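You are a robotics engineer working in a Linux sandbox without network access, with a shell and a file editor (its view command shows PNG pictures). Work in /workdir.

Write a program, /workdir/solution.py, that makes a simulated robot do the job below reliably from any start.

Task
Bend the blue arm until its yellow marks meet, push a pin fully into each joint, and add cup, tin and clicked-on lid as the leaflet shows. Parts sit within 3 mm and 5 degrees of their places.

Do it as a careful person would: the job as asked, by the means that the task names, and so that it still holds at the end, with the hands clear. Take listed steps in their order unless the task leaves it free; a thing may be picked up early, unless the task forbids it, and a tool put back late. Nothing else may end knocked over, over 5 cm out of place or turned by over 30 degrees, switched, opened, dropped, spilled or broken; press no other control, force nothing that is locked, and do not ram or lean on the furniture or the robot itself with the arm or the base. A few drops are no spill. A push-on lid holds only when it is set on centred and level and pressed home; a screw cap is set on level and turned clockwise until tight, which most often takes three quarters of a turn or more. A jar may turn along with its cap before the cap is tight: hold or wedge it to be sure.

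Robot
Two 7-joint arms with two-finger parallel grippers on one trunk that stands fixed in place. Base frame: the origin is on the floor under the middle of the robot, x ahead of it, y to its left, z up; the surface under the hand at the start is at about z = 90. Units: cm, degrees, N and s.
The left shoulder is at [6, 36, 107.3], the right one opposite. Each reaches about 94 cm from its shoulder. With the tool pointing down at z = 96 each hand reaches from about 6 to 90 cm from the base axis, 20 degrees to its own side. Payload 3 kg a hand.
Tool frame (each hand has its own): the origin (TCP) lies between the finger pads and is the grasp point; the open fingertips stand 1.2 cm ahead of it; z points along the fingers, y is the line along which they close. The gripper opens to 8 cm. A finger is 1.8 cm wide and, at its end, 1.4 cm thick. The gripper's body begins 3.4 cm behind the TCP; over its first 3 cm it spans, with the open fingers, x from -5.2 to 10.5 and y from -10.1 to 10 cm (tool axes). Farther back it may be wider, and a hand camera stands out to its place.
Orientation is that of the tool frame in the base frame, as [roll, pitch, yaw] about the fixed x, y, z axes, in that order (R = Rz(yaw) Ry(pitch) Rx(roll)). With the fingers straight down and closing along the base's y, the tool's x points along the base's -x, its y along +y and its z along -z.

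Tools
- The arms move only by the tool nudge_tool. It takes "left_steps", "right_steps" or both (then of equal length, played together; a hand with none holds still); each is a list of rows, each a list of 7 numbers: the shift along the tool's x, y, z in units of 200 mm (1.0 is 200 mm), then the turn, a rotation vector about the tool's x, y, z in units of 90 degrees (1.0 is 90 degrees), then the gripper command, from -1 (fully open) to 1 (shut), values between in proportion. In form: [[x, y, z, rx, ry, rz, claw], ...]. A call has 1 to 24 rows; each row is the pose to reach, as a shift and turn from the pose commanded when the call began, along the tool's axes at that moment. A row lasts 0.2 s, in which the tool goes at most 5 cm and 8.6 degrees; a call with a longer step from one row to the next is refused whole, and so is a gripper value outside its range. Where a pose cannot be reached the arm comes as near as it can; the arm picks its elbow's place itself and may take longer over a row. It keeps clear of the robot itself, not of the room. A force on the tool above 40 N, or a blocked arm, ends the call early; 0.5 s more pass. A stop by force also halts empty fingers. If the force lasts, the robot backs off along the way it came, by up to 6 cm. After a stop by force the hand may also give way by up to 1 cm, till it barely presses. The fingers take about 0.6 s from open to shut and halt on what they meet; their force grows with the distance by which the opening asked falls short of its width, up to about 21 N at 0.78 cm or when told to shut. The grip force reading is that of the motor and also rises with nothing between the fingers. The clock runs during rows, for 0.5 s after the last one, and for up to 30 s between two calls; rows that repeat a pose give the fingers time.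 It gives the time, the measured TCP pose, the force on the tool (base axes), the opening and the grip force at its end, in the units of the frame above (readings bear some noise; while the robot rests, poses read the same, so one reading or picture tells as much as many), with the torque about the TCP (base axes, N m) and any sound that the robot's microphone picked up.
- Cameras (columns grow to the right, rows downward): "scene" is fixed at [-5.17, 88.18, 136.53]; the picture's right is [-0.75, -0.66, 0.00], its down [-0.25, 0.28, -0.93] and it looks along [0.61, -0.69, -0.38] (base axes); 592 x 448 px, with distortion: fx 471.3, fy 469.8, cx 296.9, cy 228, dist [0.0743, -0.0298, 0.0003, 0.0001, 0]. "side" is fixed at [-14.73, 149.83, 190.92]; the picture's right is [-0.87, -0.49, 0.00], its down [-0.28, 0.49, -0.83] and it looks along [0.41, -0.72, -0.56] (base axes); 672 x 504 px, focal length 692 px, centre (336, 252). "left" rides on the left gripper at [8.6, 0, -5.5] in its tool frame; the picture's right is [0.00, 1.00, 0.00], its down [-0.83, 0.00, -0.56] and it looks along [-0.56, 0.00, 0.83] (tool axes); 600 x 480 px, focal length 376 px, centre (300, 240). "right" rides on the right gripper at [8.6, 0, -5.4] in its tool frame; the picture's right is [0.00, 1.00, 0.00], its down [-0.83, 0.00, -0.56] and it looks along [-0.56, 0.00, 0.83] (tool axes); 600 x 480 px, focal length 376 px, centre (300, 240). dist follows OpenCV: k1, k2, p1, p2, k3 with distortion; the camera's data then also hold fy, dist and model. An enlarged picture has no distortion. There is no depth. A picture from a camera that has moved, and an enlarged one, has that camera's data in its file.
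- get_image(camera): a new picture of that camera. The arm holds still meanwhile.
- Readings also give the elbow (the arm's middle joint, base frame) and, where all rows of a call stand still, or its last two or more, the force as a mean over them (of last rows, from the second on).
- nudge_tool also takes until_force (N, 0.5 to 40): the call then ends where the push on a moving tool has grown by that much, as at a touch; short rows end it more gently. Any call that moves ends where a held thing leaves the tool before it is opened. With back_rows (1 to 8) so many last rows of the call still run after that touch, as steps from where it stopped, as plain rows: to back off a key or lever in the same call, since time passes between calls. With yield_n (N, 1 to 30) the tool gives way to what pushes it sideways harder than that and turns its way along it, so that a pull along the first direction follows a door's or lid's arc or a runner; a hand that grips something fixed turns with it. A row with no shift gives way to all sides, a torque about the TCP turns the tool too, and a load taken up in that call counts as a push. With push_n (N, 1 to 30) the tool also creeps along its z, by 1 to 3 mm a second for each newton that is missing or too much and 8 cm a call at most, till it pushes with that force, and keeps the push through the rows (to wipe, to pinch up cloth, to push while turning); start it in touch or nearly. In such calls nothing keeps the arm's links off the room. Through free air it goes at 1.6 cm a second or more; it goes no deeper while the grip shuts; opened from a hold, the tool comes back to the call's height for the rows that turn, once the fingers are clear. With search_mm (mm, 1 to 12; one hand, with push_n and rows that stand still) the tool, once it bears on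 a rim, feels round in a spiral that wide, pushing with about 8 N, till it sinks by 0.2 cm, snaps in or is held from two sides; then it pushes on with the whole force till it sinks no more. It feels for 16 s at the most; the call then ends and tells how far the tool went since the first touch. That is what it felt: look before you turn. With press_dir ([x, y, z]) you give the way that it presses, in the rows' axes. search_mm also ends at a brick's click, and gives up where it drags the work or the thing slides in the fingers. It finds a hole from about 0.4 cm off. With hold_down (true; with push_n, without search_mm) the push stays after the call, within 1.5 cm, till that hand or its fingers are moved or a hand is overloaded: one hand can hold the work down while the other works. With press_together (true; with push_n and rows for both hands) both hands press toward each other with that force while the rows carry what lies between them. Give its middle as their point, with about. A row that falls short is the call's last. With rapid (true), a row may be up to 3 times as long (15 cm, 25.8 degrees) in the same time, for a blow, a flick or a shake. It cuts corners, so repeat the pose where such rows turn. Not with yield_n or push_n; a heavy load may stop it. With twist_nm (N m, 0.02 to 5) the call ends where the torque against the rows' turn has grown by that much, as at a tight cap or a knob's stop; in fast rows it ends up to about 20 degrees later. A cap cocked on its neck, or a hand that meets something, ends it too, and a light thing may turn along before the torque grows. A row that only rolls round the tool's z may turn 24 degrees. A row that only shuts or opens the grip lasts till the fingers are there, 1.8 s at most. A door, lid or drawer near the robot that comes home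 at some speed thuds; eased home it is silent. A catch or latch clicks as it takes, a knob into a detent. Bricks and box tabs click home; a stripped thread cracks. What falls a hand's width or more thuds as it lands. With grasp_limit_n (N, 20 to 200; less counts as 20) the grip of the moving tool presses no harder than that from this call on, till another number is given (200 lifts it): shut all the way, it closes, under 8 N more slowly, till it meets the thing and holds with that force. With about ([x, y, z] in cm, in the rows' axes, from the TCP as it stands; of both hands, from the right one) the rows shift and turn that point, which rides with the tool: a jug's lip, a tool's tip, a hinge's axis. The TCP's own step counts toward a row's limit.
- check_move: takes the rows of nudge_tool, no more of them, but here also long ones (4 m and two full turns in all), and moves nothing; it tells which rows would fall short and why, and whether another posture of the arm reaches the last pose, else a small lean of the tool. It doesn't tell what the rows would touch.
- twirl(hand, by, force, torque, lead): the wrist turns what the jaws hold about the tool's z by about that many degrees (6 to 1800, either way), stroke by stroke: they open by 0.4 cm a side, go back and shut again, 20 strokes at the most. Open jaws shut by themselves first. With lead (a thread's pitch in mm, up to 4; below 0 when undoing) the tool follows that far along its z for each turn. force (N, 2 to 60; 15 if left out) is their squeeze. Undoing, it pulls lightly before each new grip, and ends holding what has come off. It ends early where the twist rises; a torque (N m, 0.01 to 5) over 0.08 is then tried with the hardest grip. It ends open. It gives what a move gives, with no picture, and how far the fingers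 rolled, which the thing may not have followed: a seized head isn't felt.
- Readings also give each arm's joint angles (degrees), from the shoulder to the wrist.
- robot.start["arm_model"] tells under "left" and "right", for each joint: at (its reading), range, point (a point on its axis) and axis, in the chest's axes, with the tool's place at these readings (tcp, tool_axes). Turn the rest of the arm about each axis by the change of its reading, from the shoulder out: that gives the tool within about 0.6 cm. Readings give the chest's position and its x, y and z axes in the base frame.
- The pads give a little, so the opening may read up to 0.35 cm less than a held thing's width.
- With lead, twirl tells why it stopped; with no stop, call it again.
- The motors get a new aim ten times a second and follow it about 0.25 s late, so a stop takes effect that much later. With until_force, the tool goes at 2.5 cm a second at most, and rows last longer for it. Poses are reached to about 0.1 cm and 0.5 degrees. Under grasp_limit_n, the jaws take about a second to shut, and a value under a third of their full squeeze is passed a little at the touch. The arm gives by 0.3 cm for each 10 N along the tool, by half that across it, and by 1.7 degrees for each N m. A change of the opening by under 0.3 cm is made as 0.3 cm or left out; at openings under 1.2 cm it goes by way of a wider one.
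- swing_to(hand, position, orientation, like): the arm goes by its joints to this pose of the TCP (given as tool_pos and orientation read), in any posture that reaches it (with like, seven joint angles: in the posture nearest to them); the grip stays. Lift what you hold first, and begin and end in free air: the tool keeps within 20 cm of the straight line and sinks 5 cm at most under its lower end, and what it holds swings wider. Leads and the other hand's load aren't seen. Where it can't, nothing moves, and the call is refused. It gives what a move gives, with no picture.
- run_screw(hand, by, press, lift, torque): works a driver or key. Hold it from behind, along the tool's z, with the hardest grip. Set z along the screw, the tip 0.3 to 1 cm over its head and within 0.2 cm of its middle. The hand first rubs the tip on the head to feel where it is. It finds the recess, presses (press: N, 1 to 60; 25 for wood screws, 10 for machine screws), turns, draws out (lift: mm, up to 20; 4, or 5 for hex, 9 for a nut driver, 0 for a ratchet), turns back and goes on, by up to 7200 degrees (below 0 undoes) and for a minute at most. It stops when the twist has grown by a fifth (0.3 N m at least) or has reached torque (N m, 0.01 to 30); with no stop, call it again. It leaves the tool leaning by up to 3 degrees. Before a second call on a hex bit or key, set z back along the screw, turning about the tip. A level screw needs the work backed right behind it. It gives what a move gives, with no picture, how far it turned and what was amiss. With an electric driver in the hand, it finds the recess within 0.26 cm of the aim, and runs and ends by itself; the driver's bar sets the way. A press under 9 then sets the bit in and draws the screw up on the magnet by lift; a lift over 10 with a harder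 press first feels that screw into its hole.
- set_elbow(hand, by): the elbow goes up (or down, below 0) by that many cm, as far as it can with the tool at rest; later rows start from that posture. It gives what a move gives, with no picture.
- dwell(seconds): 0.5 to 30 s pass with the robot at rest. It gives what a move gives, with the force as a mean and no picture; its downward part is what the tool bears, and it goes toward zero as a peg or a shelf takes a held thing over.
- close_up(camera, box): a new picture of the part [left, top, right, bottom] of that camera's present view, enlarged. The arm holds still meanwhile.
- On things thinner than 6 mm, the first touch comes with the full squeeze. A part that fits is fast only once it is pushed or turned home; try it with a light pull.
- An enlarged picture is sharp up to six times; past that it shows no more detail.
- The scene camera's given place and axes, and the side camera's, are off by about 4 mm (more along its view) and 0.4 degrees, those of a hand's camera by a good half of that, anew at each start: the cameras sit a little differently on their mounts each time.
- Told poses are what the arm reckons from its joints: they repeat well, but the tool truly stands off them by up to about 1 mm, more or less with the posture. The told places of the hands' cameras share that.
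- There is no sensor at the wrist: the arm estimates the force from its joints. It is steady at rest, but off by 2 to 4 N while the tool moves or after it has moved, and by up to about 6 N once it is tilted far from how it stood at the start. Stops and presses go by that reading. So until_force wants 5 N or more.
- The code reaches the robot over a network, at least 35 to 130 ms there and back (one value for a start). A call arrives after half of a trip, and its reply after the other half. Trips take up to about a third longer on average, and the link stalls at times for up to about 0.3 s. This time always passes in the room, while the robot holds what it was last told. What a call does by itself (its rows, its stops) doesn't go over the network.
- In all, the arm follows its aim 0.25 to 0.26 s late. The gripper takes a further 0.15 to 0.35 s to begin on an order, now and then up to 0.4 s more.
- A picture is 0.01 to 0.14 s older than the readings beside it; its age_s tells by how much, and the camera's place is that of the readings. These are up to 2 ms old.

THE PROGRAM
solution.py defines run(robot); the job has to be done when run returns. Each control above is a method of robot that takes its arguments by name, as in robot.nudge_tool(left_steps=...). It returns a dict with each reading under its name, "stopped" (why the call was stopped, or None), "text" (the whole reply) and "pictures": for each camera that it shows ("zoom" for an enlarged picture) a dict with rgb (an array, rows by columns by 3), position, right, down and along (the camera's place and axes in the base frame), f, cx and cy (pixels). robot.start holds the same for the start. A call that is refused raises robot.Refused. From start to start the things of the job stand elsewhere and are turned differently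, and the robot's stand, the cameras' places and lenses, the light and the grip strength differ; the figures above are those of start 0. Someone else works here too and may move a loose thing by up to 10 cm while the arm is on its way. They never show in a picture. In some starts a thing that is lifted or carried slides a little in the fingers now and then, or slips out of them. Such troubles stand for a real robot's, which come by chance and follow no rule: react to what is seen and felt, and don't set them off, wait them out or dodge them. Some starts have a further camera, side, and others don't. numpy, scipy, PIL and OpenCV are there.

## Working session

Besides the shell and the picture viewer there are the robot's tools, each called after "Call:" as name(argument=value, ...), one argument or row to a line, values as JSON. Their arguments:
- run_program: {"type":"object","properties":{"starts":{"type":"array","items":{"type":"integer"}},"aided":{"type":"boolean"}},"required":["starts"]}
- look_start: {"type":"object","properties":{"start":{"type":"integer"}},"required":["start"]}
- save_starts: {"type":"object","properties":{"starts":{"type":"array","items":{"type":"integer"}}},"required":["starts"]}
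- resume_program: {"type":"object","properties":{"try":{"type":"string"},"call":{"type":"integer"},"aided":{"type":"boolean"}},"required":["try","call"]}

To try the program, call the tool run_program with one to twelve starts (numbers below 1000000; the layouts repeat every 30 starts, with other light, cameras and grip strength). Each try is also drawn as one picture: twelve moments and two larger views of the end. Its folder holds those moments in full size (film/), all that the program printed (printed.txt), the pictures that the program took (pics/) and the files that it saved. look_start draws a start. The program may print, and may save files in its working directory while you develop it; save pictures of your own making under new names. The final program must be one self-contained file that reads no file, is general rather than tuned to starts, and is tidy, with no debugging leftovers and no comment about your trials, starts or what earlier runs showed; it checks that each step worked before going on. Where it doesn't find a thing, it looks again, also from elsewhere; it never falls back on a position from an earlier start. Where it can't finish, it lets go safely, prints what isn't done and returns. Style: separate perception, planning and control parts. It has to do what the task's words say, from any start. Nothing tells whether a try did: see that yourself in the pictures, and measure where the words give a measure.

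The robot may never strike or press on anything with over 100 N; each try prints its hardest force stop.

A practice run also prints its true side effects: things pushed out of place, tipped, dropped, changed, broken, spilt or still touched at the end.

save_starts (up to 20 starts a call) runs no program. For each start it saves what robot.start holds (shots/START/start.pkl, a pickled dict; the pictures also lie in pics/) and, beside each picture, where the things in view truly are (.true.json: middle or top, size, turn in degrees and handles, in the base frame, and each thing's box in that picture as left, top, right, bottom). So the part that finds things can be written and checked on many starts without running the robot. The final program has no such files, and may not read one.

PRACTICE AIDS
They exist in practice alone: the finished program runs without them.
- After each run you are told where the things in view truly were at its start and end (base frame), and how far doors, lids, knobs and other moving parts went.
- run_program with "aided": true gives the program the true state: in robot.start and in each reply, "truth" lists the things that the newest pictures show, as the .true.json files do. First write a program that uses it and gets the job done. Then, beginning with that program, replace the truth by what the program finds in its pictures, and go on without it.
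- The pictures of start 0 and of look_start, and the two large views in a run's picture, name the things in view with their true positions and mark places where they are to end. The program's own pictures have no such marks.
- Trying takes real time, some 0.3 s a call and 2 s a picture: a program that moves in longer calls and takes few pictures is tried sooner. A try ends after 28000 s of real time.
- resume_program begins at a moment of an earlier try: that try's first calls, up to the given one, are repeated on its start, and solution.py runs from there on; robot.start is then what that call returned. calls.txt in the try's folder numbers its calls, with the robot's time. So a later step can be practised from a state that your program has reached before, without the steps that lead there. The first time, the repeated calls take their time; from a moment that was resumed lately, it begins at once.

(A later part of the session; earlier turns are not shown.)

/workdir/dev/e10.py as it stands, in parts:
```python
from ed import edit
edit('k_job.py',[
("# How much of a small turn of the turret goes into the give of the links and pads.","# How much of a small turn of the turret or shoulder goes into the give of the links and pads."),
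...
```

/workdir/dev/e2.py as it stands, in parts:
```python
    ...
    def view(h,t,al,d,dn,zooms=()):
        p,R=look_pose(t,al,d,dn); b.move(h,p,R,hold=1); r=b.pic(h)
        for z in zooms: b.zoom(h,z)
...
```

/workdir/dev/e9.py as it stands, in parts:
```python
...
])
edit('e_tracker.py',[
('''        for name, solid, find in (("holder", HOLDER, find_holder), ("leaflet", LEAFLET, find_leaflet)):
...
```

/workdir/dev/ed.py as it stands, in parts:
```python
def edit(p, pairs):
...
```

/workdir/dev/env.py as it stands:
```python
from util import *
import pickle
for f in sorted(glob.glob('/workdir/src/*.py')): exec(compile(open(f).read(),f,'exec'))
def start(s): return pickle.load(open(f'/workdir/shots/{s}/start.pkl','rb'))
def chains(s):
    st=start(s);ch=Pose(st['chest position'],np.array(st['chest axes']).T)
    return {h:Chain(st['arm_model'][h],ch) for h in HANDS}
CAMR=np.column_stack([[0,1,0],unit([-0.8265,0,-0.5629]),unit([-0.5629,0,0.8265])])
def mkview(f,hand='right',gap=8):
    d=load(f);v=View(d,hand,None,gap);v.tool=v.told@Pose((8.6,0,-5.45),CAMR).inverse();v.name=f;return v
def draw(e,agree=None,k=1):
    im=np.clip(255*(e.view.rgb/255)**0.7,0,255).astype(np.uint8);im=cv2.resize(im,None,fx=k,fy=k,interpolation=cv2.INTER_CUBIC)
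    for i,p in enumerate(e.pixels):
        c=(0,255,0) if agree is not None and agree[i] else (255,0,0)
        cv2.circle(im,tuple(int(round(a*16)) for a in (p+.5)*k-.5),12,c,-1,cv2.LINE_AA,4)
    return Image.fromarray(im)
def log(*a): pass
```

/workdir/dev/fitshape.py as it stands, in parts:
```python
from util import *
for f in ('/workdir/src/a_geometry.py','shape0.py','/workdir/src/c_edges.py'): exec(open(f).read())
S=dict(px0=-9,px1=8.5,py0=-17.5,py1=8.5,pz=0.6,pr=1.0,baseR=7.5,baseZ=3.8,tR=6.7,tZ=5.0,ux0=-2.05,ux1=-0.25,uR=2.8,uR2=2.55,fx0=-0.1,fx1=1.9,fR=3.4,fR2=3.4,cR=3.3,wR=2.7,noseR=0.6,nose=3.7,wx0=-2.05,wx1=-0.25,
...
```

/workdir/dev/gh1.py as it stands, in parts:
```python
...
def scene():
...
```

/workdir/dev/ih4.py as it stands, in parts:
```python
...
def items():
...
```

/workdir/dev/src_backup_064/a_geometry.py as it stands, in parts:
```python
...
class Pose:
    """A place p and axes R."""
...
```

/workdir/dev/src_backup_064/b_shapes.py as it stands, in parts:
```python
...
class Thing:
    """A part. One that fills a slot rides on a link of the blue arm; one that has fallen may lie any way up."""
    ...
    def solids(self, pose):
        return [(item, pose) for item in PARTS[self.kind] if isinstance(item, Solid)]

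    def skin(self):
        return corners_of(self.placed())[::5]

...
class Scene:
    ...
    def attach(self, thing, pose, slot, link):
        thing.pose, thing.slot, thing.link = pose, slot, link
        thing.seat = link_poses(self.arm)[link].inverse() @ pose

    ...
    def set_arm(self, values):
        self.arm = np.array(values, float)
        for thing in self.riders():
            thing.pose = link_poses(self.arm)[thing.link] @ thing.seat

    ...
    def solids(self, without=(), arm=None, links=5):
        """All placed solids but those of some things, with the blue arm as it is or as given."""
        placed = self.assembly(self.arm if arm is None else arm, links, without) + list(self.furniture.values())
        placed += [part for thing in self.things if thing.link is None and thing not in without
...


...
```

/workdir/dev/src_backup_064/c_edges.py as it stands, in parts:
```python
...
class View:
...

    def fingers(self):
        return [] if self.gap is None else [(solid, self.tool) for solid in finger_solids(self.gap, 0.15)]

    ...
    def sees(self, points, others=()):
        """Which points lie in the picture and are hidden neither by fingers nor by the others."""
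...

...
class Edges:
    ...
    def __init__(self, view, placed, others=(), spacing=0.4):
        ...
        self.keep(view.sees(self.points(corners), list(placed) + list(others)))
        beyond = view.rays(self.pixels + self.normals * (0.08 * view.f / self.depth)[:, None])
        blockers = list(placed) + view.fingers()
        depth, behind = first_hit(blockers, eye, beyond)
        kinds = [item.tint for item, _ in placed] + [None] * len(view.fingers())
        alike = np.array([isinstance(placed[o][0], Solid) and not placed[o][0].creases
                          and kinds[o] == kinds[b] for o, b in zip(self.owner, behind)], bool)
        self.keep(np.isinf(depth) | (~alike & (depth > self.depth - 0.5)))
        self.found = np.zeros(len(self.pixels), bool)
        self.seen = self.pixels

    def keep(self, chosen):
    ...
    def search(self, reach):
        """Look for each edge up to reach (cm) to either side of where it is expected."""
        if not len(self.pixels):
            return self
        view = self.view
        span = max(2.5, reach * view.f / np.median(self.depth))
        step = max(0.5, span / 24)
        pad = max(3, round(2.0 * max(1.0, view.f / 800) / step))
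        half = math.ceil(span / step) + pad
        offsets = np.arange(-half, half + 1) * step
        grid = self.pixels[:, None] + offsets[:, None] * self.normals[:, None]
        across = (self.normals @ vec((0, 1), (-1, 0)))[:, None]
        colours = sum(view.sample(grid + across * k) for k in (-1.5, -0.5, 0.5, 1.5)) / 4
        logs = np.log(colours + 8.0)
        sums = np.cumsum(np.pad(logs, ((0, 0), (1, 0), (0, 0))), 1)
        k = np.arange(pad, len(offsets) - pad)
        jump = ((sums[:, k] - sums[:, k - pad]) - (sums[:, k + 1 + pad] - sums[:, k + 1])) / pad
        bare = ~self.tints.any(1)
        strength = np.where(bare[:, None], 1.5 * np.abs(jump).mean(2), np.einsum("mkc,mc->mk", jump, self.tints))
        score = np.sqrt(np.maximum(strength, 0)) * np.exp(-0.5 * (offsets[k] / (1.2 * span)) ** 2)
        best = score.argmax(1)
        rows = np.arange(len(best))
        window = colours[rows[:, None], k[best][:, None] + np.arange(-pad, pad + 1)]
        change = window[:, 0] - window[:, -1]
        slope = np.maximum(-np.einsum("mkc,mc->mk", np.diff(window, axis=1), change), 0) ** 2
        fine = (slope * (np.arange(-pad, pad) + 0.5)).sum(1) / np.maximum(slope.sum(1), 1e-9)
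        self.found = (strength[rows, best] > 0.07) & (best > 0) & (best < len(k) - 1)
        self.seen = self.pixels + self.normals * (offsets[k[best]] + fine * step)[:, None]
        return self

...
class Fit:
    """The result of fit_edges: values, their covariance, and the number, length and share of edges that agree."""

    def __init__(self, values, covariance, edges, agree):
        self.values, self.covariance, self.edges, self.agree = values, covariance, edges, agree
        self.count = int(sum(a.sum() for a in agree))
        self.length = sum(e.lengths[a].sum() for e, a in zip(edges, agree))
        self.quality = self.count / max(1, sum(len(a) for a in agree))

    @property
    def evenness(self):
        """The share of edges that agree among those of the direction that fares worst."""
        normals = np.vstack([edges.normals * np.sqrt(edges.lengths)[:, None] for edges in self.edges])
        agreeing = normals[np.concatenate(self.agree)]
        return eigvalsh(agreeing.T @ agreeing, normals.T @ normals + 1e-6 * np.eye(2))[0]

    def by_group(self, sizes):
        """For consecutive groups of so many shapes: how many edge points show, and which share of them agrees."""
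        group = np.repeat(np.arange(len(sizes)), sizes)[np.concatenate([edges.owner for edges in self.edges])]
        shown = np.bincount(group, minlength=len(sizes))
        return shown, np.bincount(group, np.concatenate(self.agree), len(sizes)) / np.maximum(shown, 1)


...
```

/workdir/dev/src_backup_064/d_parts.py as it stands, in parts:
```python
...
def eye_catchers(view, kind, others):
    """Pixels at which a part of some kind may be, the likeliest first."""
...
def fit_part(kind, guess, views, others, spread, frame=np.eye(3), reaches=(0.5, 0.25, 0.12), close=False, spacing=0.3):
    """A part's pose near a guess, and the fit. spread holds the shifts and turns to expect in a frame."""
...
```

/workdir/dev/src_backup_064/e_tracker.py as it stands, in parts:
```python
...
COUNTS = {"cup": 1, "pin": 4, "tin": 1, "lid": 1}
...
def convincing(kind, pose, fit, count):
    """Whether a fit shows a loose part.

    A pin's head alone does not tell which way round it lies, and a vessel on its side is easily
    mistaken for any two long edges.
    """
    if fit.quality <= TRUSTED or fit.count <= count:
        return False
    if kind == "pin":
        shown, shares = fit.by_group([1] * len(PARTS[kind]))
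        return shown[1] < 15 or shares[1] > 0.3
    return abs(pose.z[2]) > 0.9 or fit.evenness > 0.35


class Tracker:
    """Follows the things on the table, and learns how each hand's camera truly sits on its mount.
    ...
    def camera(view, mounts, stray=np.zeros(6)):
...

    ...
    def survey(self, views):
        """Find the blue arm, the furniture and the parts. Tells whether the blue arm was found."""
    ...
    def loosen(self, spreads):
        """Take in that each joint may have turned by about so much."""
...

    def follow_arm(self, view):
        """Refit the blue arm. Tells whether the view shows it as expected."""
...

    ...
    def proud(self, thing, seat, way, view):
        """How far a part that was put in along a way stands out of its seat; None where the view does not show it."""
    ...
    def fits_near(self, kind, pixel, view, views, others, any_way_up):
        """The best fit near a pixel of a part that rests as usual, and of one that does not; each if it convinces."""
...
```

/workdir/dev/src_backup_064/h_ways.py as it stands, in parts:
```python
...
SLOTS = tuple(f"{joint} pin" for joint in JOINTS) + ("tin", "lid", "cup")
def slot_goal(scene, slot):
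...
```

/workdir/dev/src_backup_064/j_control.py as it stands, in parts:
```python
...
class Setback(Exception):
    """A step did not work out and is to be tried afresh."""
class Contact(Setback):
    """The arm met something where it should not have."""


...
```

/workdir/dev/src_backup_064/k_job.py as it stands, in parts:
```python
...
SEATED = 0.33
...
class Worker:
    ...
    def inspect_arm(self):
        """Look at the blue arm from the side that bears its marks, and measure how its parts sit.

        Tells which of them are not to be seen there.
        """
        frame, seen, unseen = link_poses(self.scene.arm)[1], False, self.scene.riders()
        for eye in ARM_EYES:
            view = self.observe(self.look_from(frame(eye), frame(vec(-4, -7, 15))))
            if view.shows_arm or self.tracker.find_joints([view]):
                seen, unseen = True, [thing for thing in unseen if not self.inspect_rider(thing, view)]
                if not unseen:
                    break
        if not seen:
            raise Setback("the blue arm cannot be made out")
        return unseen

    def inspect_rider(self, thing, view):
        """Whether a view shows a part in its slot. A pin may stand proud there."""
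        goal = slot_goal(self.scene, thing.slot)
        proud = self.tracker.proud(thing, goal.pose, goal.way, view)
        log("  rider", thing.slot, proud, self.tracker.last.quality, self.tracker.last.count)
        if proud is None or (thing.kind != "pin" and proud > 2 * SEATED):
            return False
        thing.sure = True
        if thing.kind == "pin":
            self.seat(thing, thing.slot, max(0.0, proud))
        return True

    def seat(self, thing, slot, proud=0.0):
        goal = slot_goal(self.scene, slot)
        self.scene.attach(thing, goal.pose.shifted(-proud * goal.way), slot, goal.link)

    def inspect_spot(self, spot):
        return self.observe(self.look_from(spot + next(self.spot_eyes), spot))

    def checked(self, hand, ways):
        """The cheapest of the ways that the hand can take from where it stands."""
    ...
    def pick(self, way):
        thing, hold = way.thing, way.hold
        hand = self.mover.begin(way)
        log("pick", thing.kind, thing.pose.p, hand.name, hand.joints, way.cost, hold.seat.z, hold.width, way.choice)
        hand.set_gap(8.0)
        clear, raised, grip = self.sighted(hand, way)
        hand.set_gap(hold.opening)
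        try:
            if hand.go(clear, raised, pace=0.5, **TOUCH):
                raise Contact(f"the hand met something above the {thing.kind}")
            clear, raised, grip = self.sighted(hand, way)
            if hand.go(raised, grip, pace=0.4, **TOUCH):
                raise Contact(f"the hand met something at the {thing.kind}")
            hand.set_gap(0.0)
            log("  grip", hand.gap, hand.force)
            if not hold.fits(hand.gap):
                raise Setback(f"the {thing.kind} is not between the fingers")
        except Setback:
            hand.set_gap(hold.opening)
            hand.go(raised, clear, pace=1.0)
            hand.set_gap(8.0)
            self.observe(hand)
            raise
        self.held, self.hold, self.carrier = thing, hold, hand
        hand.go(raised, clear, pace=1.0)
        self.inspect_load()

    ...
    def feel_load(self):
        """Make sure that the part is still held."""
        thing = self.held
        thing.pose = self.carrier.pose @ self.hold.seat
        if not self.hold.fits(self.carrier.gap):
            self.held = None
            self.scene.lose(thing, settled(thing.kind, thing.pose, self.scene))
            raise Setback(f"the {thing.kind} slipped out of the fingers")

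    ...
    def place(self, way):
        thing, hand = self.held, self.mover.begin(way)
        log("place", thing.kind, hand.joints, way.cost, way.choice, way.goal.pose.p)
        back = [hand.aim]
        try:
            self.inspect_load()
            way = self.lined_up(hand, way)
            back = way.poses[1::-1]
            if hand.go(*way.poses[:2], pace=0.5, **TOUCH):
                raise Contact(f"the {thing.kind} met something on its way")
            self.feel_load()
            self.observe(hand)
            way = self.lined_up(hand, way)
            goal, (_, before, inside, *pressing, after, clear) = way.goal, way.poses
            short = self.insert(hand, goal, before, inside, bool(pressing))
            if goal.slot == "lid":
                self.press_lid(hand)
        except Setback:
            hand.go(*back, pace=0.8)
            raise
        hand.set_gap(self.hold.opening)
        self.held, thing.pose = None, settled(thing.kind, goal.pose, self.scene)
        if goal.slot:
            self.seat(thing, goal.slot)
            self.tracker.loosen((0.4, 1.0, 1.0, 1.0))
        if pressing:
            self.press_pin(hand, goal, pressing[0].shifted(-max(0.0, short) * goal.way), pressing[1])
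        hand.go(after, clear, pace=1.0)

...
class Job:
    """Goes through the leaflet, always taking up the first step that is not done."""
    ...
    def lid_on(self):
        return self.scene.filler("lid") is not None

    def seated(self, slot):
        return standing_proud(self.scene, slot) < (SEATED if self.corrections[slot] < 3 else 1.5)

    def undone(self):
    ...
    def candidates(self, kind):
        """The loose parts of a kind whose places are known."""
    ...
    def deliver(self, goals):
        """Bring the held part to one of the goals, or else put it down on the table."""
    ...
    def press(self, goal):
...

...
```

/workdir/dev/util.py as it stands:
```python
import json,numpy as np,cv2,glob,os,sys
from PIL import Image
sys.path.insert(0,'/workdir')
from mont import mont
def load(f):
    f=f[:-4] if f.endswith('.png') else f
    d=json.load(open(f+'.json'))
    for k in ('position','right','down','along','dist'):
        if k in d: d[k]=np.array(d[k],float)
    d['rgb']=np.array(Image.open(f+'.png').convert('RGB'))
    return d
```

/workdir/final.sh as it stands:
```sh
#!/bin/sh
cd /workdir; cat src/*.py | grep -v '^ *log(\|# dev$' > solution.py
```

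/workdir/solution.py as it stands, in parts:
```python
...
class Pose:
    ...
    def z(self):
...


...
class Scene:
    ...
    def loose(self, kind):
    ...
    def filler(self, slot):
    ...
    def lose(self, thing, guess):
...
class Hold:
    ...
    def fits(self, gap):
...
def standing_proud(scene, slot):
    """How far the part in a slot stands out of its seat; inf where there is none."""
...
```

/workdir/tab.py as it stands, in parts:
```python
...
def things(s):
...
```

```bash
cd /workdir/dev; python3 - <<'EOF'
from ed import edit
edit('c_edges.py',[
("""        self.found = np.zeros(len(self.pixels), bool)
        self.seen = self.pixels
""","""        self.found, self.strength = np.zeros(len(self.pixels), bool), np.zeros(len(self.pixels))
        self.seen = self.pixels
"""),
("""        self.found = (strength[rows, best] > 0.07) & (best > 0) & (best < len(k) - 1)
""","""        self.strength = strength[rows, best]
        self.found = (self.strength > 0.07) & (best > 0) & (best < len(k) - 1)
"""),
("""    def fingers(self):
        return [] if""","""    def grain(self, pixels):
        \"\"\"How much the logarithm of the brightness flickers in the part of the picture round some pixels.\"\"\"
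        (left, top), (right, bottom) = np.maximum(pixels.min(0) - 10, 0).astype(int), pixels.max(0).astype(int) + 10
        logs = np.log(self.rgb[top:bottom, left:right] + 8.0).mean(2)
        return np.median(np.abs(cv2.GaussianBlur(logs, (0, 0), 0.7) - cv2.GaussianBlur(logs, (0, 0), 1.5))) + 1e-4

    def fingers(self):
        return [] if"""),
("""    def by_group(self, sizes):""","""    @property
    def contrast(self):
        \"\"\"How many times stronger than the pictures' grain the edges that agree are.\"\"\"
        return np.median(np.concatenate([edges.strength[agree] / edges.view.grain(edges.pixels)
                                         for edges, agree in zip(self.edges, self.agree) if agree.any()]))

    def by_group(self, sizes):"""),
])
EOF
cat > ph2.py <<'EOF'
from env import *
import os,time
np.set_printoptions(linewidth=200,suppress=True,precision=2)
ds=sorted(glob.glob('/workdir/runs/06[0-4]_*'))+sorted(glob.glob('/workdir/runs/056_*'))+sorted(glob.glob('/workdir/runs/053_*'))
t0=time.time()
for d in ds[int(sys.argv[1])::2]:
    if time.time()-t0>330: break
    d+='/pics/'
    fs=[f for f in sorted(os.listdir(d)) if f.endswith(('left.png','right.png')) and not f.startswith('000')]
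    if len(fs)<20 or int(fs[0][:3])>15: continue
    views=[mkview(d+f,f[4:-4]) for f in fs[:6]]
    tr=Tracker()
    if not tr.survey(views): continue
    sc=tr.scene;R={k:[] for k in COUNTS}
    for n,f in enumerate(fs[:48]):
        v=mkview(d+f,f[4:-4]);v.camera=tr.camera(v,tr.mounts)
        for t in sc.things:
            if t.kind=='pin' and n>20: continue
            if v.sees(t.skin(),sc.solids([t])).mean()>.5:
                pose,fit=fit_part(t.kind,t.pose,[v],sc.solids([t]),(.6,.6,.02,.2,.2,.2))
                if convincing(t.kind,pose,fit,15) and np.linalg.norm(pose.p-t.pose.p)<.4: R[t.kind].append((round(fit.contrast),f[:3],round(fit.quality,2)))
    print(d[-14:-6],*[f'| {k} {len(r)} {min(r) if r else ""} {np.median([x[0] for x in r]) if r else 0:.0f}' for k,r in R.items()],flush=True)
EOF
export OMP_NUM_THREADS=1 OPENBLAS_NUM_THREADS=1; (timeout 420 python3 ph2.py 0 > /tmp/p0.txt 2>&1 & timeout 420 python3 ph2.py 1 > /tmp/p1.txt 2>&1; wait); cat /tmp/p0.txt /tmp/p1.txt
```

```text
_start24 | cup 7 (49, '264', 0.87) 70 | pin 39 (21, '159', 0.78) 65 | tin 3 (101, '053', 0.66) 134 | lid 12 (23, '142', 0.67) 64
_start26 | cup 6 (31, '019', 0.82) 81 | pin 35 (35, '012', 0.73) 175 | tin 4 (60, '030', 0.95) 95 | lid 5 (64, '010', 0.74) 101
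_start28 | cup 11 (50, '221', 0.76) 89 | pin 33 (39, '159', 0.74) 142 | tin 8 (86, '019', 0.59) 176 | lid 6 (62, '221', 0.87) 73
start306 | cup 6 (67, '011', 0.87) 158 | pin 21 (33, '020', 0.75) 235 | tin 5 (50, '054', 0.56) 123 | lid 7 (108, '253', 0.86) 120
start315 | cup 3 (65, '007', 0.88) 71 | pin 32 (68, '123', 1.0) 186 | tin 8 (81, '018', 0.82) 134 | lid 6 (74, '009', 0.67) 83
start323 | cup 5 (39, '029', 0.75) 52 | pin 41 (35, '010', 0.83) 101 | tin 21 (34, '073', 0.67) 103 | lid 7 (45, '056', 0.85) 52
start401 | cup 16 (60, '042', 0.98) 82 | pin 35 (42, '008', 0.85) 196 | tin 6 (92, '048', 0.59) 192 | lid 2 (69, '006', 0.61) 108
_start25 | cup 4 (69, '022', 1.0) 103 | pin 44 (68, '136', 0.77) 123 | tin 11 (49, '046', 0.55) 228 | lid 4 (81, '010', 0.71) 90
_start27 | cup 5 (75, '007', 0.91) 136 | pin 39 (73, '116', 0.8) 223 | tin 0  0 | lid 4 (54, '012', 0.58) 100
_start29 | cup 8 (40, '009', 0.86) 94 | pin 38 (26, '132', 0.74) 120 | tin 13 (93, '300', 0.8) 140 | lid 4 (73, '007', 0.79) 76
start314 | cup 5 (48, '008', 0.75) 86 | pin 32 (50, '022', 0.76) 142 | tin 3 (101, '200', 0.87) 108 | lid 2 (88, '006', 0.65) 110
start317 | cup 8 (57, '193', 0.56) 86 | pin 39 (36, '148', 1.0) 189 | tin 4 (51, '050', 0.59) 74 | lid 5 (58, '225', 0.79) 96
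start400 | cup 1 (78, '006', 0.66) 78 | pin 34 (72, '154', 0.73) 158 | tin 5 (156, '284', 0.71) 256 | lid 0  0
start402 | cup 18 (48, '099', 0.92) 94 | pin 50 (33, '011', 0.77) 147 | tin 6 (137, '019', 0.7) 166 | lid 6 (77, '008', 0.77) 95
```

```bash
cd /workdir/dev; cat > ph3.py <<'EOF'
from env import *
import os,time
np.set_printoptions(linewidth=200,suppress=True,precision=1)
d='/workdir/runs/064_start421/pics/'
fs=[f for f in sorted(os.listdir(d)) if f.endswith(('left.png','right.png')) and not f.startswith('000')]
tr=Tracker();arm,tr.mounts=pickle.load(open('/tmp/a421.pkl','rb'));sc=tr.scene
sc.set_arm(np.append(arm[:4],np.zeros(4)))
for f in fs:
    if int(f[:3]) in (482,489,492,506,511,524):
        v=mkview(d+f,f[4:-4]);v.camera=tr.camera(v,tr.mounts)
        print(f,np.sort([fit.contrast for px in eye_catchers(v,'lid',sc.solids()) for pose,fit in tr.fits_near('lid',px,v,[v],sc.solids(),True)]),flush=True)
EOF
cat > ph4.py <<'EOF'
from env import *
import os,time
np.set_printoptions(linewidth=200,suppress=True,precision=2)
d='/workdir/runs/064_start421/pics/'
tr=Tracker();arm,tr.mounts=pickle.load(open('/tmp/a421.pkl','rb'));sc=tr.scene
tr.covariance[8:,8:]=np.eye(12)*.03**2
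sc.set_arm(np.append(arm[:4],np.zeros(4)))
for slot in SLOTS[:5]:
    g=slot_goal(sc,slot);t=Thing(slot.split()[-1],g.pose);sc.things.append(t);sc.attach(t,g.pose,slot,g.link)
lid=Thing('lid',Pose((50,-20,90)));sc.things.append(lid);lid.sure=False
for f in ('317_left','333_right','335_right','359_right','377_right','383_left','385_left','388_left','392_right'):
    v=mkview(d+f+'.png',f[4:]);tr.loosen((1,1,1,1));ok=tr.follow_arm(v)
    g=slot_goal(sc,'lid');tr.last=None;p=tr.proud(lid,g.pose,g.way,v)
    print(f,ok,sc.arm[4:],p,tr.last and (round(tr.last.quality,2),tr.last.count,tr.last.count and round(tr.last.contrast)))
EOF
export OMP_NUM_THREADS=1 OPENBLAS_NUM_THREADS=1; (python3 ph3.py > /tmp/p0.txt 2>&1 & python3 ph4.py > /tmp/p1.txt 2>&1; wait); cat /tmp/p0.txt /tmp/p1.txt
```

```text
482_left.png [8.2 9.2]
489_left.png [5.8 6.  6.  6.3 6.4 6.5 6.7 6.9 7.2 7.5 8. ]
492_left.png [ 6.9  7.1  7.3  8.   9.6  9.7 10.8 12.8]
506_left.png [6.5 6.6 6.7 7.9 8.6 8.7]
511_left.png [ 6.1  6.2  7.3  8.9 10.6 12.5 12.6]
524_left.png [ 6.8  6.9  6.9  7.6  9.8  9.9 12. ]
317_left True [ 0.82  0.14 -0.34 -0.39] None (0.48, 28, 210)
333_right True [ 0.9  -0.06  0.08 -0.27] None (0.08, 14, 151)
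335_right False [ 0.9  -0.06  0.08 -0.27] None (0.0, 0, 0)
359_right True [ 0.94 -0.08  0.1   0.  ] None (0.2, 34, 312)
377_right True [0.64 0.06 0.32 0.78] -0.013204045307636398 (0.86, 151, 68)
383_left True [0.95 0.44 0.16 1.15] 0.06835149810569015 (0.71, 126, 93)
385_left True [0.83 0.33 0.27 1.43] 0.09100205783428639 (0.89, 177, 44)
388_left True [0.84 0.26 0.21 1.38] 0.10929181037726401 (0.71, 122, 46)
392_right True [0.89 0.18 0.47 1.4 ] 0.09553049811148837 (0.9, 179, 59)
```

```bash
cd /workdir/dev; python3 - <<'EOF'
from ed import edit
edit('e_tracker.py',[
("""    A pin's head alone does not tell which way round it lies, and a vessel on its side is easily
    mistaken for any two long edges.
""","""    A pin's head alone does not tell which way round it lies. A vessel is easily mistaken for the
    grain of a dark picture, and one on its side for any two long edges.
"""),
("""    return abs(pose.z[2]) > 0.9 or fit.evenness > 0.35
""","""    return fit.contrast > 14 and (abs(pose.z[2]) > 0.9 or fit.evenness > 0.35)
"""),
])
edit('j_control.py',[
('''    """The arm met something where it should not have."""''','''    """A hand met something where it should not have, or a part fell from it."""'''),
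])
edit('k_job.py',[
("""                seen, unseen = True, [thing for thing in unseen if not self.inspect_rider(thing, view)]
""","""                self.inspect_vacancy(view)
                seen, unseen = True, [thing for thing in unseen if not self.inspect_slot(thing, thing.slot, view)]
"""),
('''    def inspect_rider(self, thing, view):
        """Whether a view shows a part in its slot. A pin may stand proud there."""
        goal = slot_goal(self.scene, thing.slot)
''','''    def inspect_vacancy(self, view):
        """Look whether a part that has fallen and is not yet found lies in the next empty slot."""
        slot = next((slot for slot in SLOTS if not self.scene.filler(slot)), "")
        for thing in self.scene.loose(slot.rpartition(" ")[2]):
            if thing.fallen and not thing.sure and self.inspect_slot(thing, slot, view):
                return

    def inspect_slot(self, thing, slot, view):
        """Whether a view shows a part in a slot. A pin may stand proud there."""
        goal = slot_goal(self.scene, slot)
'''),
("""        log("  rider", thing.slot, proud,""","""        log("  rider", slot, proud,"""),
("""        if thing.kind == "pin":
            self.seat(thing, thing.slot, max(0.0, proud))
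        return True
""","""        self.seat(thing, slot, max(0.0, proud) if thing.kind == "pin" else 0.0)
        return True
"""),
("""            log("  grip", hand.gap, hand.force)
""","""            log("  grip", hand.gap, hand.force)
            if thing.slot:
                thing.slot, thing.link, thing.sure = None, None, hold.fits(hand.gap)
"""),
("""            raise Setback(f"the {thing.kind} slipped out of the fingers")""","""            raise Contact(f"the {thing.kind} slipped out of the fingers")"""),
("""        if goal.slot:
            self.seat(thing, goal.slot)
            self.tracker.loosen((0.4, 1.0, 1.0, 1.0))
""","""        if goal.slot:
            thing.fallen = False
            self.seat(thing, goal.slot)
            self.tracker.loosen((0.4, 1.0, 1.0, 1.0))
"""),
("""        return self.scene.filler("lid") is not None

    def seated(self, slot):
        return standing_proud(self.scene, slot) < (SEATED if self.corrections[slot] < 3 else 1.5)
""","""        return self.seated("lid")

    def seated(self, slot):
        \"\"\"Whether a slot is done. A vessel that only fell into it is to be taken and put in afresh.\"\"\"
        thing = self.scene.filler(slot)
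        if thing is None or (thing.fallen and thing.kind != "pin"):
            return False
        return standing_proud(self.scene, slot) < (SEATED if self.corrections[slot] < 3 else 1.5)
"""),
("""        goal = slot_goal(self.scene, slot)
        if self.worker.held:
            return self.deliver([goal] if self.attempts[slot] % 4 else [])
        if self.scene.filler(slot):
            return self.press(goal)
        things = self.candidates(slot.split()[-1])
""","""        goal, filler = slot_goal(self.scene, slot), self.scene.filler(slot)
        if self.worker.held:
            return self.deliver([goal] if self.attempts[slot] % 4 else [])
        if filler and filler.kind == "pin":
            return self.press(goal)
        things = [filler] if filler and filler.sure else self.candidates(slot.split()[-1])
"""),
])
EOF
cat > s_fell.py <<'EOF'


def run(robot):
    job = Job(robot); w = job.worker
    w.survey(np.zeros(3))
    job.scene.things = [t for t in job.scene.things if t.kind == "cup"]
    for slot in SLOTS[:5]:
        t = Thing(slot.split()[-1], slot_goal(job.scene, slot).pose); job.scene.things.append(t); w.seat(t, slot)
    lid = Thing("lid", Pose((55, -15, 90))); job.scene.things.append(lid); job.scene.lose(lid, lid.pose)
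    job.unchecked = True
    job.run()
EOF
cd ..; sh build.sh; cat dev/s_fell.py >> solution.py; python3 -m py_compile solution.py
```

```text
(no output)
```

Call:
resume_program(
  try="064_start421",
  call=331,
)

```text
start 421: the program ran to its end; ended at 972 s after 147 calls; force stops 0; side effects: none; picture: runs/065_start421/film.png
truly, at the start (base frame, cm): red locking pin middle [49.3, 34.1, 90.8], turned -120.0 degrees; red locking pin middle [66.8, 23.2, 90.8], turned 108.0 degrees; red locking pin middle [46.0, 44.3, 90.8], turned 107.0 degrees; red locking pin middle [57.0, 49.9, 90.8], turned -131.0 degrees; small shaker tin middle [50.2, -27.0, 93.5], turned 150.0 degrees; small orange cup middle [58.2, -44.6, 92.6], turned -43.0 degrees; small shaker lid middle [62.9, -25.0, 91.7], turned 82.0 degrees; blue upper arm middle [65.6, 2.4, 105.8], turned to 30.0 degrees (shut -30.0, open 45.0); pin holder middle [60.0, 31.0, 92.0], turned -90.0 degrees; blue forearm middle [74.1, -7.6, 108.7], turned to -60.0 degrees (shut -90.0, open 15.0); blue wrist middle [75.9, -15.6, 105.1], turned to 45.0 degrees (shut -45.0, open 75.0); blue turret middle [64.0, 8.8, 96.9], turned to 30.0 degrees (shut -45.0, open 60.0)
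truly, at the end (base frame, cm): red locking pin middle [62.2, -5.3, 106.8], turned -90.0 degrees; red locking pin middle [62.1, 8.8, 102.4], turned -91.0 degrees; red locking pin middle [60.6, 13.2, 94.1], turned 34.0 degrees; red locking pin middle [62.2, 3.3, 118.2], turned 88.0 degrees; small shaker tin middle [62.4, -12.1, 105.0], turned -159.0 degrees; small orange cup middle [57.7, -5.0, 93.4], turned -118.0 degrees; small shaker lid middle [62.4, -12.1, 109.4], turned 102.0 degrees
truly, parts that move: blue upper arm turns from -30 (shut) to 45 (open) degrees: 30 at the start, -0.3 to 30.1 on the way, 0.1 at the end; blue forearm turns from -90 (shut) to 15 (open) degrees: -60 at the start, -60 to 4.6 on the way, 0.1 at the end; blue wrist turns from -45 (shut) to 75 (open) degrees: 45 at the start, -0.6 to 45 on the way, -0.6 at the end; blue turret turns from -45 (shut) to 60 (open) degrees: 30 at the start, 0.2 to 30.7 on the way, 0.3 at the end
Done.
```

```bash
cd /workdir; grep -v "^  from\|^   swing" runs/065_start421/log.txt | cut -c1-170 | head -70; grep -c . runs/065_start421/calls.txt; grep -i heard runs/065_start421/log.txt; tail -3 runs/065_start421/calls.txt
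```

```text
survey [63.65 8.45 89.98 -0.05 0.86 0.19 0.41 2.04] [-0.02 -0.16 -0.16 -0.29 -0.08 -0.05 0.11 -0.02 -0.27 0.07 0.19 -0.06] ((cup [58.26 -44.61 90.00])) ((holder [60.00 31
  look True [63.67 8.48 89.98 -0.05 0.85 0.19 0.39 1.96] 9 9 9 6 8 9 7 8 7 1 702 ((lid [55.00 -15.00 90.00])) 
  rider lid 0.13 0.87 151
  rider turret pin 0.07 0.93 54
  rider shoulder pin 0.12 0.98 57
  rider elbow pin 0.09 0.98 59
  rider wrist pin 0.19 1.00 60
  rider tin 0.15 0.81 71
pick lid [62.71 -12.13 107.29] right [23 9 -1 87 3 83 -8] 2.70 [-0.00 -0.00 -1.00] 1.76 (210 0)
  look True [63.61 8.48 89.98 -0.05 0.88 0.19 0.41 1.95] 9 7 7 6 6 9 6 - 3 - 7 391 () 
  seen True [62.66 -12.13 107.28] [0.00 -0.04 1.00]
   open True 0.00
  look True [63.61 8.50 89.98 -0.06 0.89 0.19 0.40 1.87] 9 8 - 6 8 8 9 - 3 - 7 393 () 
  seen True [62.66 -12.10 107.29] [0.00 -0.04 1.00]
   open True 0.00
  grip 1.66 [-0.10 0.70 1.00]
  look False [63.61 8.50 89.98 -0.06 0.89 0.19 0.40 1.87] 9 7 8 5 4 9 7 - 2 2 355 () 
  held 0.97 178 ([0.07 -0.01 3.49] [0.04 -0.00 -1.00]) true None
place lid [22 10 -1 88 2 83 -8] 2.61 (210 0 0.30) [62.71 -12.13 107.29]
  look False [63.61 8.50 89.98 -0.06 0.89 0.19 0.40 1.87] 9 7 9 5 4 9 8 - 2 2 335 () 
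  held 0.95 175 ([0.03 -0.05 3.50] [0.04 -0.00 -1.00]) true None
   open True 0.00
  look False [63.61 8.50 89.98 -0.06 0.89 0.19 0.40 1.87] 9 7 - 5 4 9 9 - 3 3 304 () 
   open True 0.00
  in - -0.02 [-0.60 0.70 0.50] [62.66 -12.10 107.29]
  lid [62.78 -12.57 108.72] [-0.30 -0.10 2.70] 
  lid [62.77 -12.57 108.55] [-0.30 -1.50 3.30] 
  lid [62.79 -12.52 108.42] [-1.20 -1.30 3.90] 
  lid [62.75 -12.49 108.26] [-0.80 -2.00 5.00] 
  lid [62.78 -12.47 108.15] [-1.60 -3.20 6.40] 
  lid [62.77 -12.51 108.06] [-1.70 -3.50 8.10] 
  HEARD (heard: snap)
  lid [62.82 -12.46 107.95] [-1.10 -4.40 9.70] heard: snap
  look True [63.64 8.48 89.98 -0.06 0.27 3.95 3.70 4.13] 9 9 9 7 7 9 9 8 5 2 6 727 () 
  rider turret pin 0.09 0.86 50
  rider shoulder pin 0.07 0.98 57
  rider elbow pin 0.26 1.00 61
  rider wrist pin 0.18 1.00 60
  rider tin 0.17 0.77 65
  rider lid 0.02 0.78 154
bend 1 left [9 6 -3 115 72 73 63] 1.00 2
  look False [63.64 8.48 89.98 -0.06 0.27 3.95 3.70 4.13] 8 9 3 9 - 9 2 - 8 - - 331 () 
   open True 0.00
  HEARD (heard: click)
  turned -3.79 [0.40 -6.30 -2.70] [0.00 0.15 0.27]
  look True [63.65 8.49 89.98 -0.05 0.15 -0.11 3.57 4.07] 9 9 9 6 7 8 7 9 6 1 4 713 () 
  rider turret pin 0.09 0.88 51
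  rider shoulder pin 0.19 0.98 57
  rider elbow pin 0.25 1.00 60
  rider wrist pin 0.18 1.00 60
  rider tin 0.14 0.82 71
  rider lid 0.04 0.82 161
bend 2 right [17 8 -7 105 64 71 74] 1.40 3
  look False [63.65 8.49 89.98 -0.05 0.15 -0.11 3.57 4.07] 9 9 6 8 2 - 6 - 5 - 6 382 () 
   open True 0.00
  HEARD (heard: click)
  turned -3.56 [-4.40 3.20 -3.70] [-0.06 -0.07 0.09]
  look True [63.65 8.48 89.97 -0.05 0.22 -0.12 0.02 3.79] 9 9 9 6 6 8 9 4 6 1 5 682 () 
  rider turret pin 0.08 0.88 51
  rider shoulder pin 0.19 0.98 57
  rider elbow pin 0.13 1.00 60
  rider wrist pin 0.17 1.00 60
  rider tin 0.17 0.90 79
  rider lid 0.03 0.81 145
bend 3 right [3 44 -12 82 80 122 48] 4.82 4
  look True [63.56 8.58 90.04 0.03 0.26 -0.09 0.00 3.75] 9 9 - 6 8 - - - - 8 9 323 () 
   open True 0.00
  HEARD (heard: click)
  turned -3.59 [-0.70 2.60 -4.20] [-0.03 -0.06 0.02]
  look True [63.59 8.54 90.00 0.03 0.11 0.04 0.06 -0.72] 9 9 9 7 7 9 9 8 9 3 4 745 () 
478
  HEARD (heard: snap)
  lid [62.82 -12.46 107.95] [-1.10 -4.40 9.70] heard: snap
  HEARD (heard: click)
  HEARD (heard: click)
  HEARD (heard: click)
476 965.4 s get_image
477 970.4 s swing_to
478 972.0 s swing_to
```

```bash
cd /workdir; sh final.sh; awk 'length>120' solution.py; python3 -c "import solution"; python3 -m pyflakes solution.py 2>/dev/null; grep -n "log(\|# dev\|dump(\|inspect_rider" solution.py | grep -v "np.log"; diff dev/solution_064.py solution.py | head -150; cp solution.py dev/solution_066.py; ls -ld --time-style=full-iso runs/06[34]*/film.png | cut -c30-
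```

```text
504a505,510
>     def grain(self, pixels):
>         """How much the logarithm of the brightness flickers in the part of the picture round some pixels."""
>         (left, top), (right, bottom) = np.maximum(pixels.min(0) - 10, 0).astype(int), pixels.max(0).astype(int) + 10
>         logs = np.log(self.rgb[top:bottom, left:right] + 8.0).mean(2)
>         return np.median(np.abs(cv2.GaussianBlur(logs, (0, 0), 0.7) - cv2.GaussianBlur(logs, (0, 0), 1.5))) + 1e-4
> 
589c595
<         self.found = np.zeros(len(self.pixels), bool)
---
>         self.found, self.strength = np.zeros(len(self.pixels), bool), np.zeros(len(self.pixels))
625c631,632
<         self.found = (strength[rows, best] > 0.07) & (best > 0) & (best < len(k) - 1)
---
>         self.strength = strength[rows, best]
>         self.found = (self.strength > 0.07) & (best > 0) & (best < len(k) - 1)
650a658,663
>     @property
>     def contrast(self):
>         """How many times stronger than the pictures' grain the edges that agree are."""
>         return np.median(np.concatenate([edges.strength[agree] / edges.view.grain(edges.pixels)
>                                          for edges, agree in zip(self.edges, self.agree) if agree.any()]))
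> 
937,938c950,951
<     A pin's head alone does not tell which way round it lies, and a vessel on its side is easily
<     mistaken for any two long edges.
---
>     A pin's head alone does not tell which way round it lies. A vessel is easily mistaken for the
>     grain of a dark picture, and one on its side for any two long edges.
945c958
<     return abs(pose.z[2]) > 0.9 or fit.evenness > 0.35
---
>     return fit.contrast > 14 and (abs(pose.z[2]) > 0.9 or fit.evenness > 0.35)
2043c2056
<     """The arm met something where it should not have."""
---
>     """A hand met something where it should not have, or a part fell from it."""
2279c2292,2293
<                 seen, unseen = True, [thing for thing in unseen if not self.inspect_rider(thing, view)]
---
>                 self.inspect_vacancy(view)
>                 seen, unseen = True, [thing for thing in unseen if not self.inspect_slot(thing, thing.slot, view)]
2286,2288c2300,2309
<     def inspect_rider(self, thing, view):
<         """Whether a view shows a part in its slot. A pin may stand proud there."""
<         goal = slot_goal(self.scene, thing.slot)
---
>     def inspect_vacancy(self, view):
>         """Look whether a part that has fallen and is not yet found lies in the next empty slot."""
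>         slot = next((slot for slot in SLOTS if not self.scene.filler(slot)), "")
>         for thing in self.scene.loose(slot.rpartition(" ")[2]):
>             if thing.fallen and not thing.sure and self.inspect_slot(thing, slot, view):
>                 return
> 
>     def inspect_slot(self, thing, slot, view):
>         """Whether a view shows a part in a slot. A pin may stand proud there."""
>         goal = slot_goal(self.scene, slot)
2293,2294c2314
<         if thing.kind == "pin":
<             self.seat(thing, thing.slot, max(0.0, proud))
---
>         self.seat(thing, slot, max(0.0, proud) if thing.kind == "pin" else 0.0)
2354a2375,2376
>             if thing.slot:
>                 thing.slot, thing.link, thing.sure = None, None, hold.fits(hand.gap)
2399c2421
<             raise Setback(f"the {thing.kind} slipped out of the fingers")
---
>             raise Contact(f"the {thing.kind} slipped out of the fingers")
2438a2461
>             thing.fallen = False
2548c2571
<         return self.scene.filler("lid") is not None
---
>         return self.seated("lid")
2550a2574,2577
>         """Whether a slot is done. A vessel that only fell into it is to be taken and put in afresh."""
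>         thing = self.scene.filler(slot)
>         if thing is None or (thing.fallen and thing.kind != "pin"):
>             return False
2643c2670
<         goal = slot_goal(self.scene, slot)
---
>         goal, filler = slot_goal(self.scene, slot), self.scene.filler(slot)
2646c2673
<         if self.scene.filler(slot):
---
>         if filler and filler.kind == "pin":
2648c2675
<         things = self.candidates(slot.split()[-1])
---
>         things = [filler] if filler and filler.sure else self.candidates(slot.split()[-1])
989 1970-01-01 00:00:00.000000000 +0000 runs/063_start400/film.png
756 1970-01-01 00:00:00.000000000 +0000 runs/063_start401/film.png
639 1970-01-01 00:00:00.000000000 +0000 runs/063_start402/film.png
734 1970-01-01 00:00:00.000000000 +0000 runs/063_start403/film.png
352 1970-01-01 00:00:00.000000000 +0000 runs/063_start404/film.png
836 1970-01-01 00:00:00.000000000 +0000 runs/063_start405/film.png
820 1970-01-01 00:00:00.000000000 +0000 runs/064_start420/film.png
196 1970-01-01 00:00:00.000000000 +0000 runs/064_start421/film.png
340 1970-01-01 00:00:00.000000000 +0000 runs/064_start422/film.png
427 1970-01-01 00:00:00.000000000 +0000 runs/064_start423/film.png
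245 1970-01-01 00:00:00.000000000 +0000 runs/064_start424/film.png
280 1970-01-01 00:00:00.000000000 +0000 runs/064_start425/film.png
```

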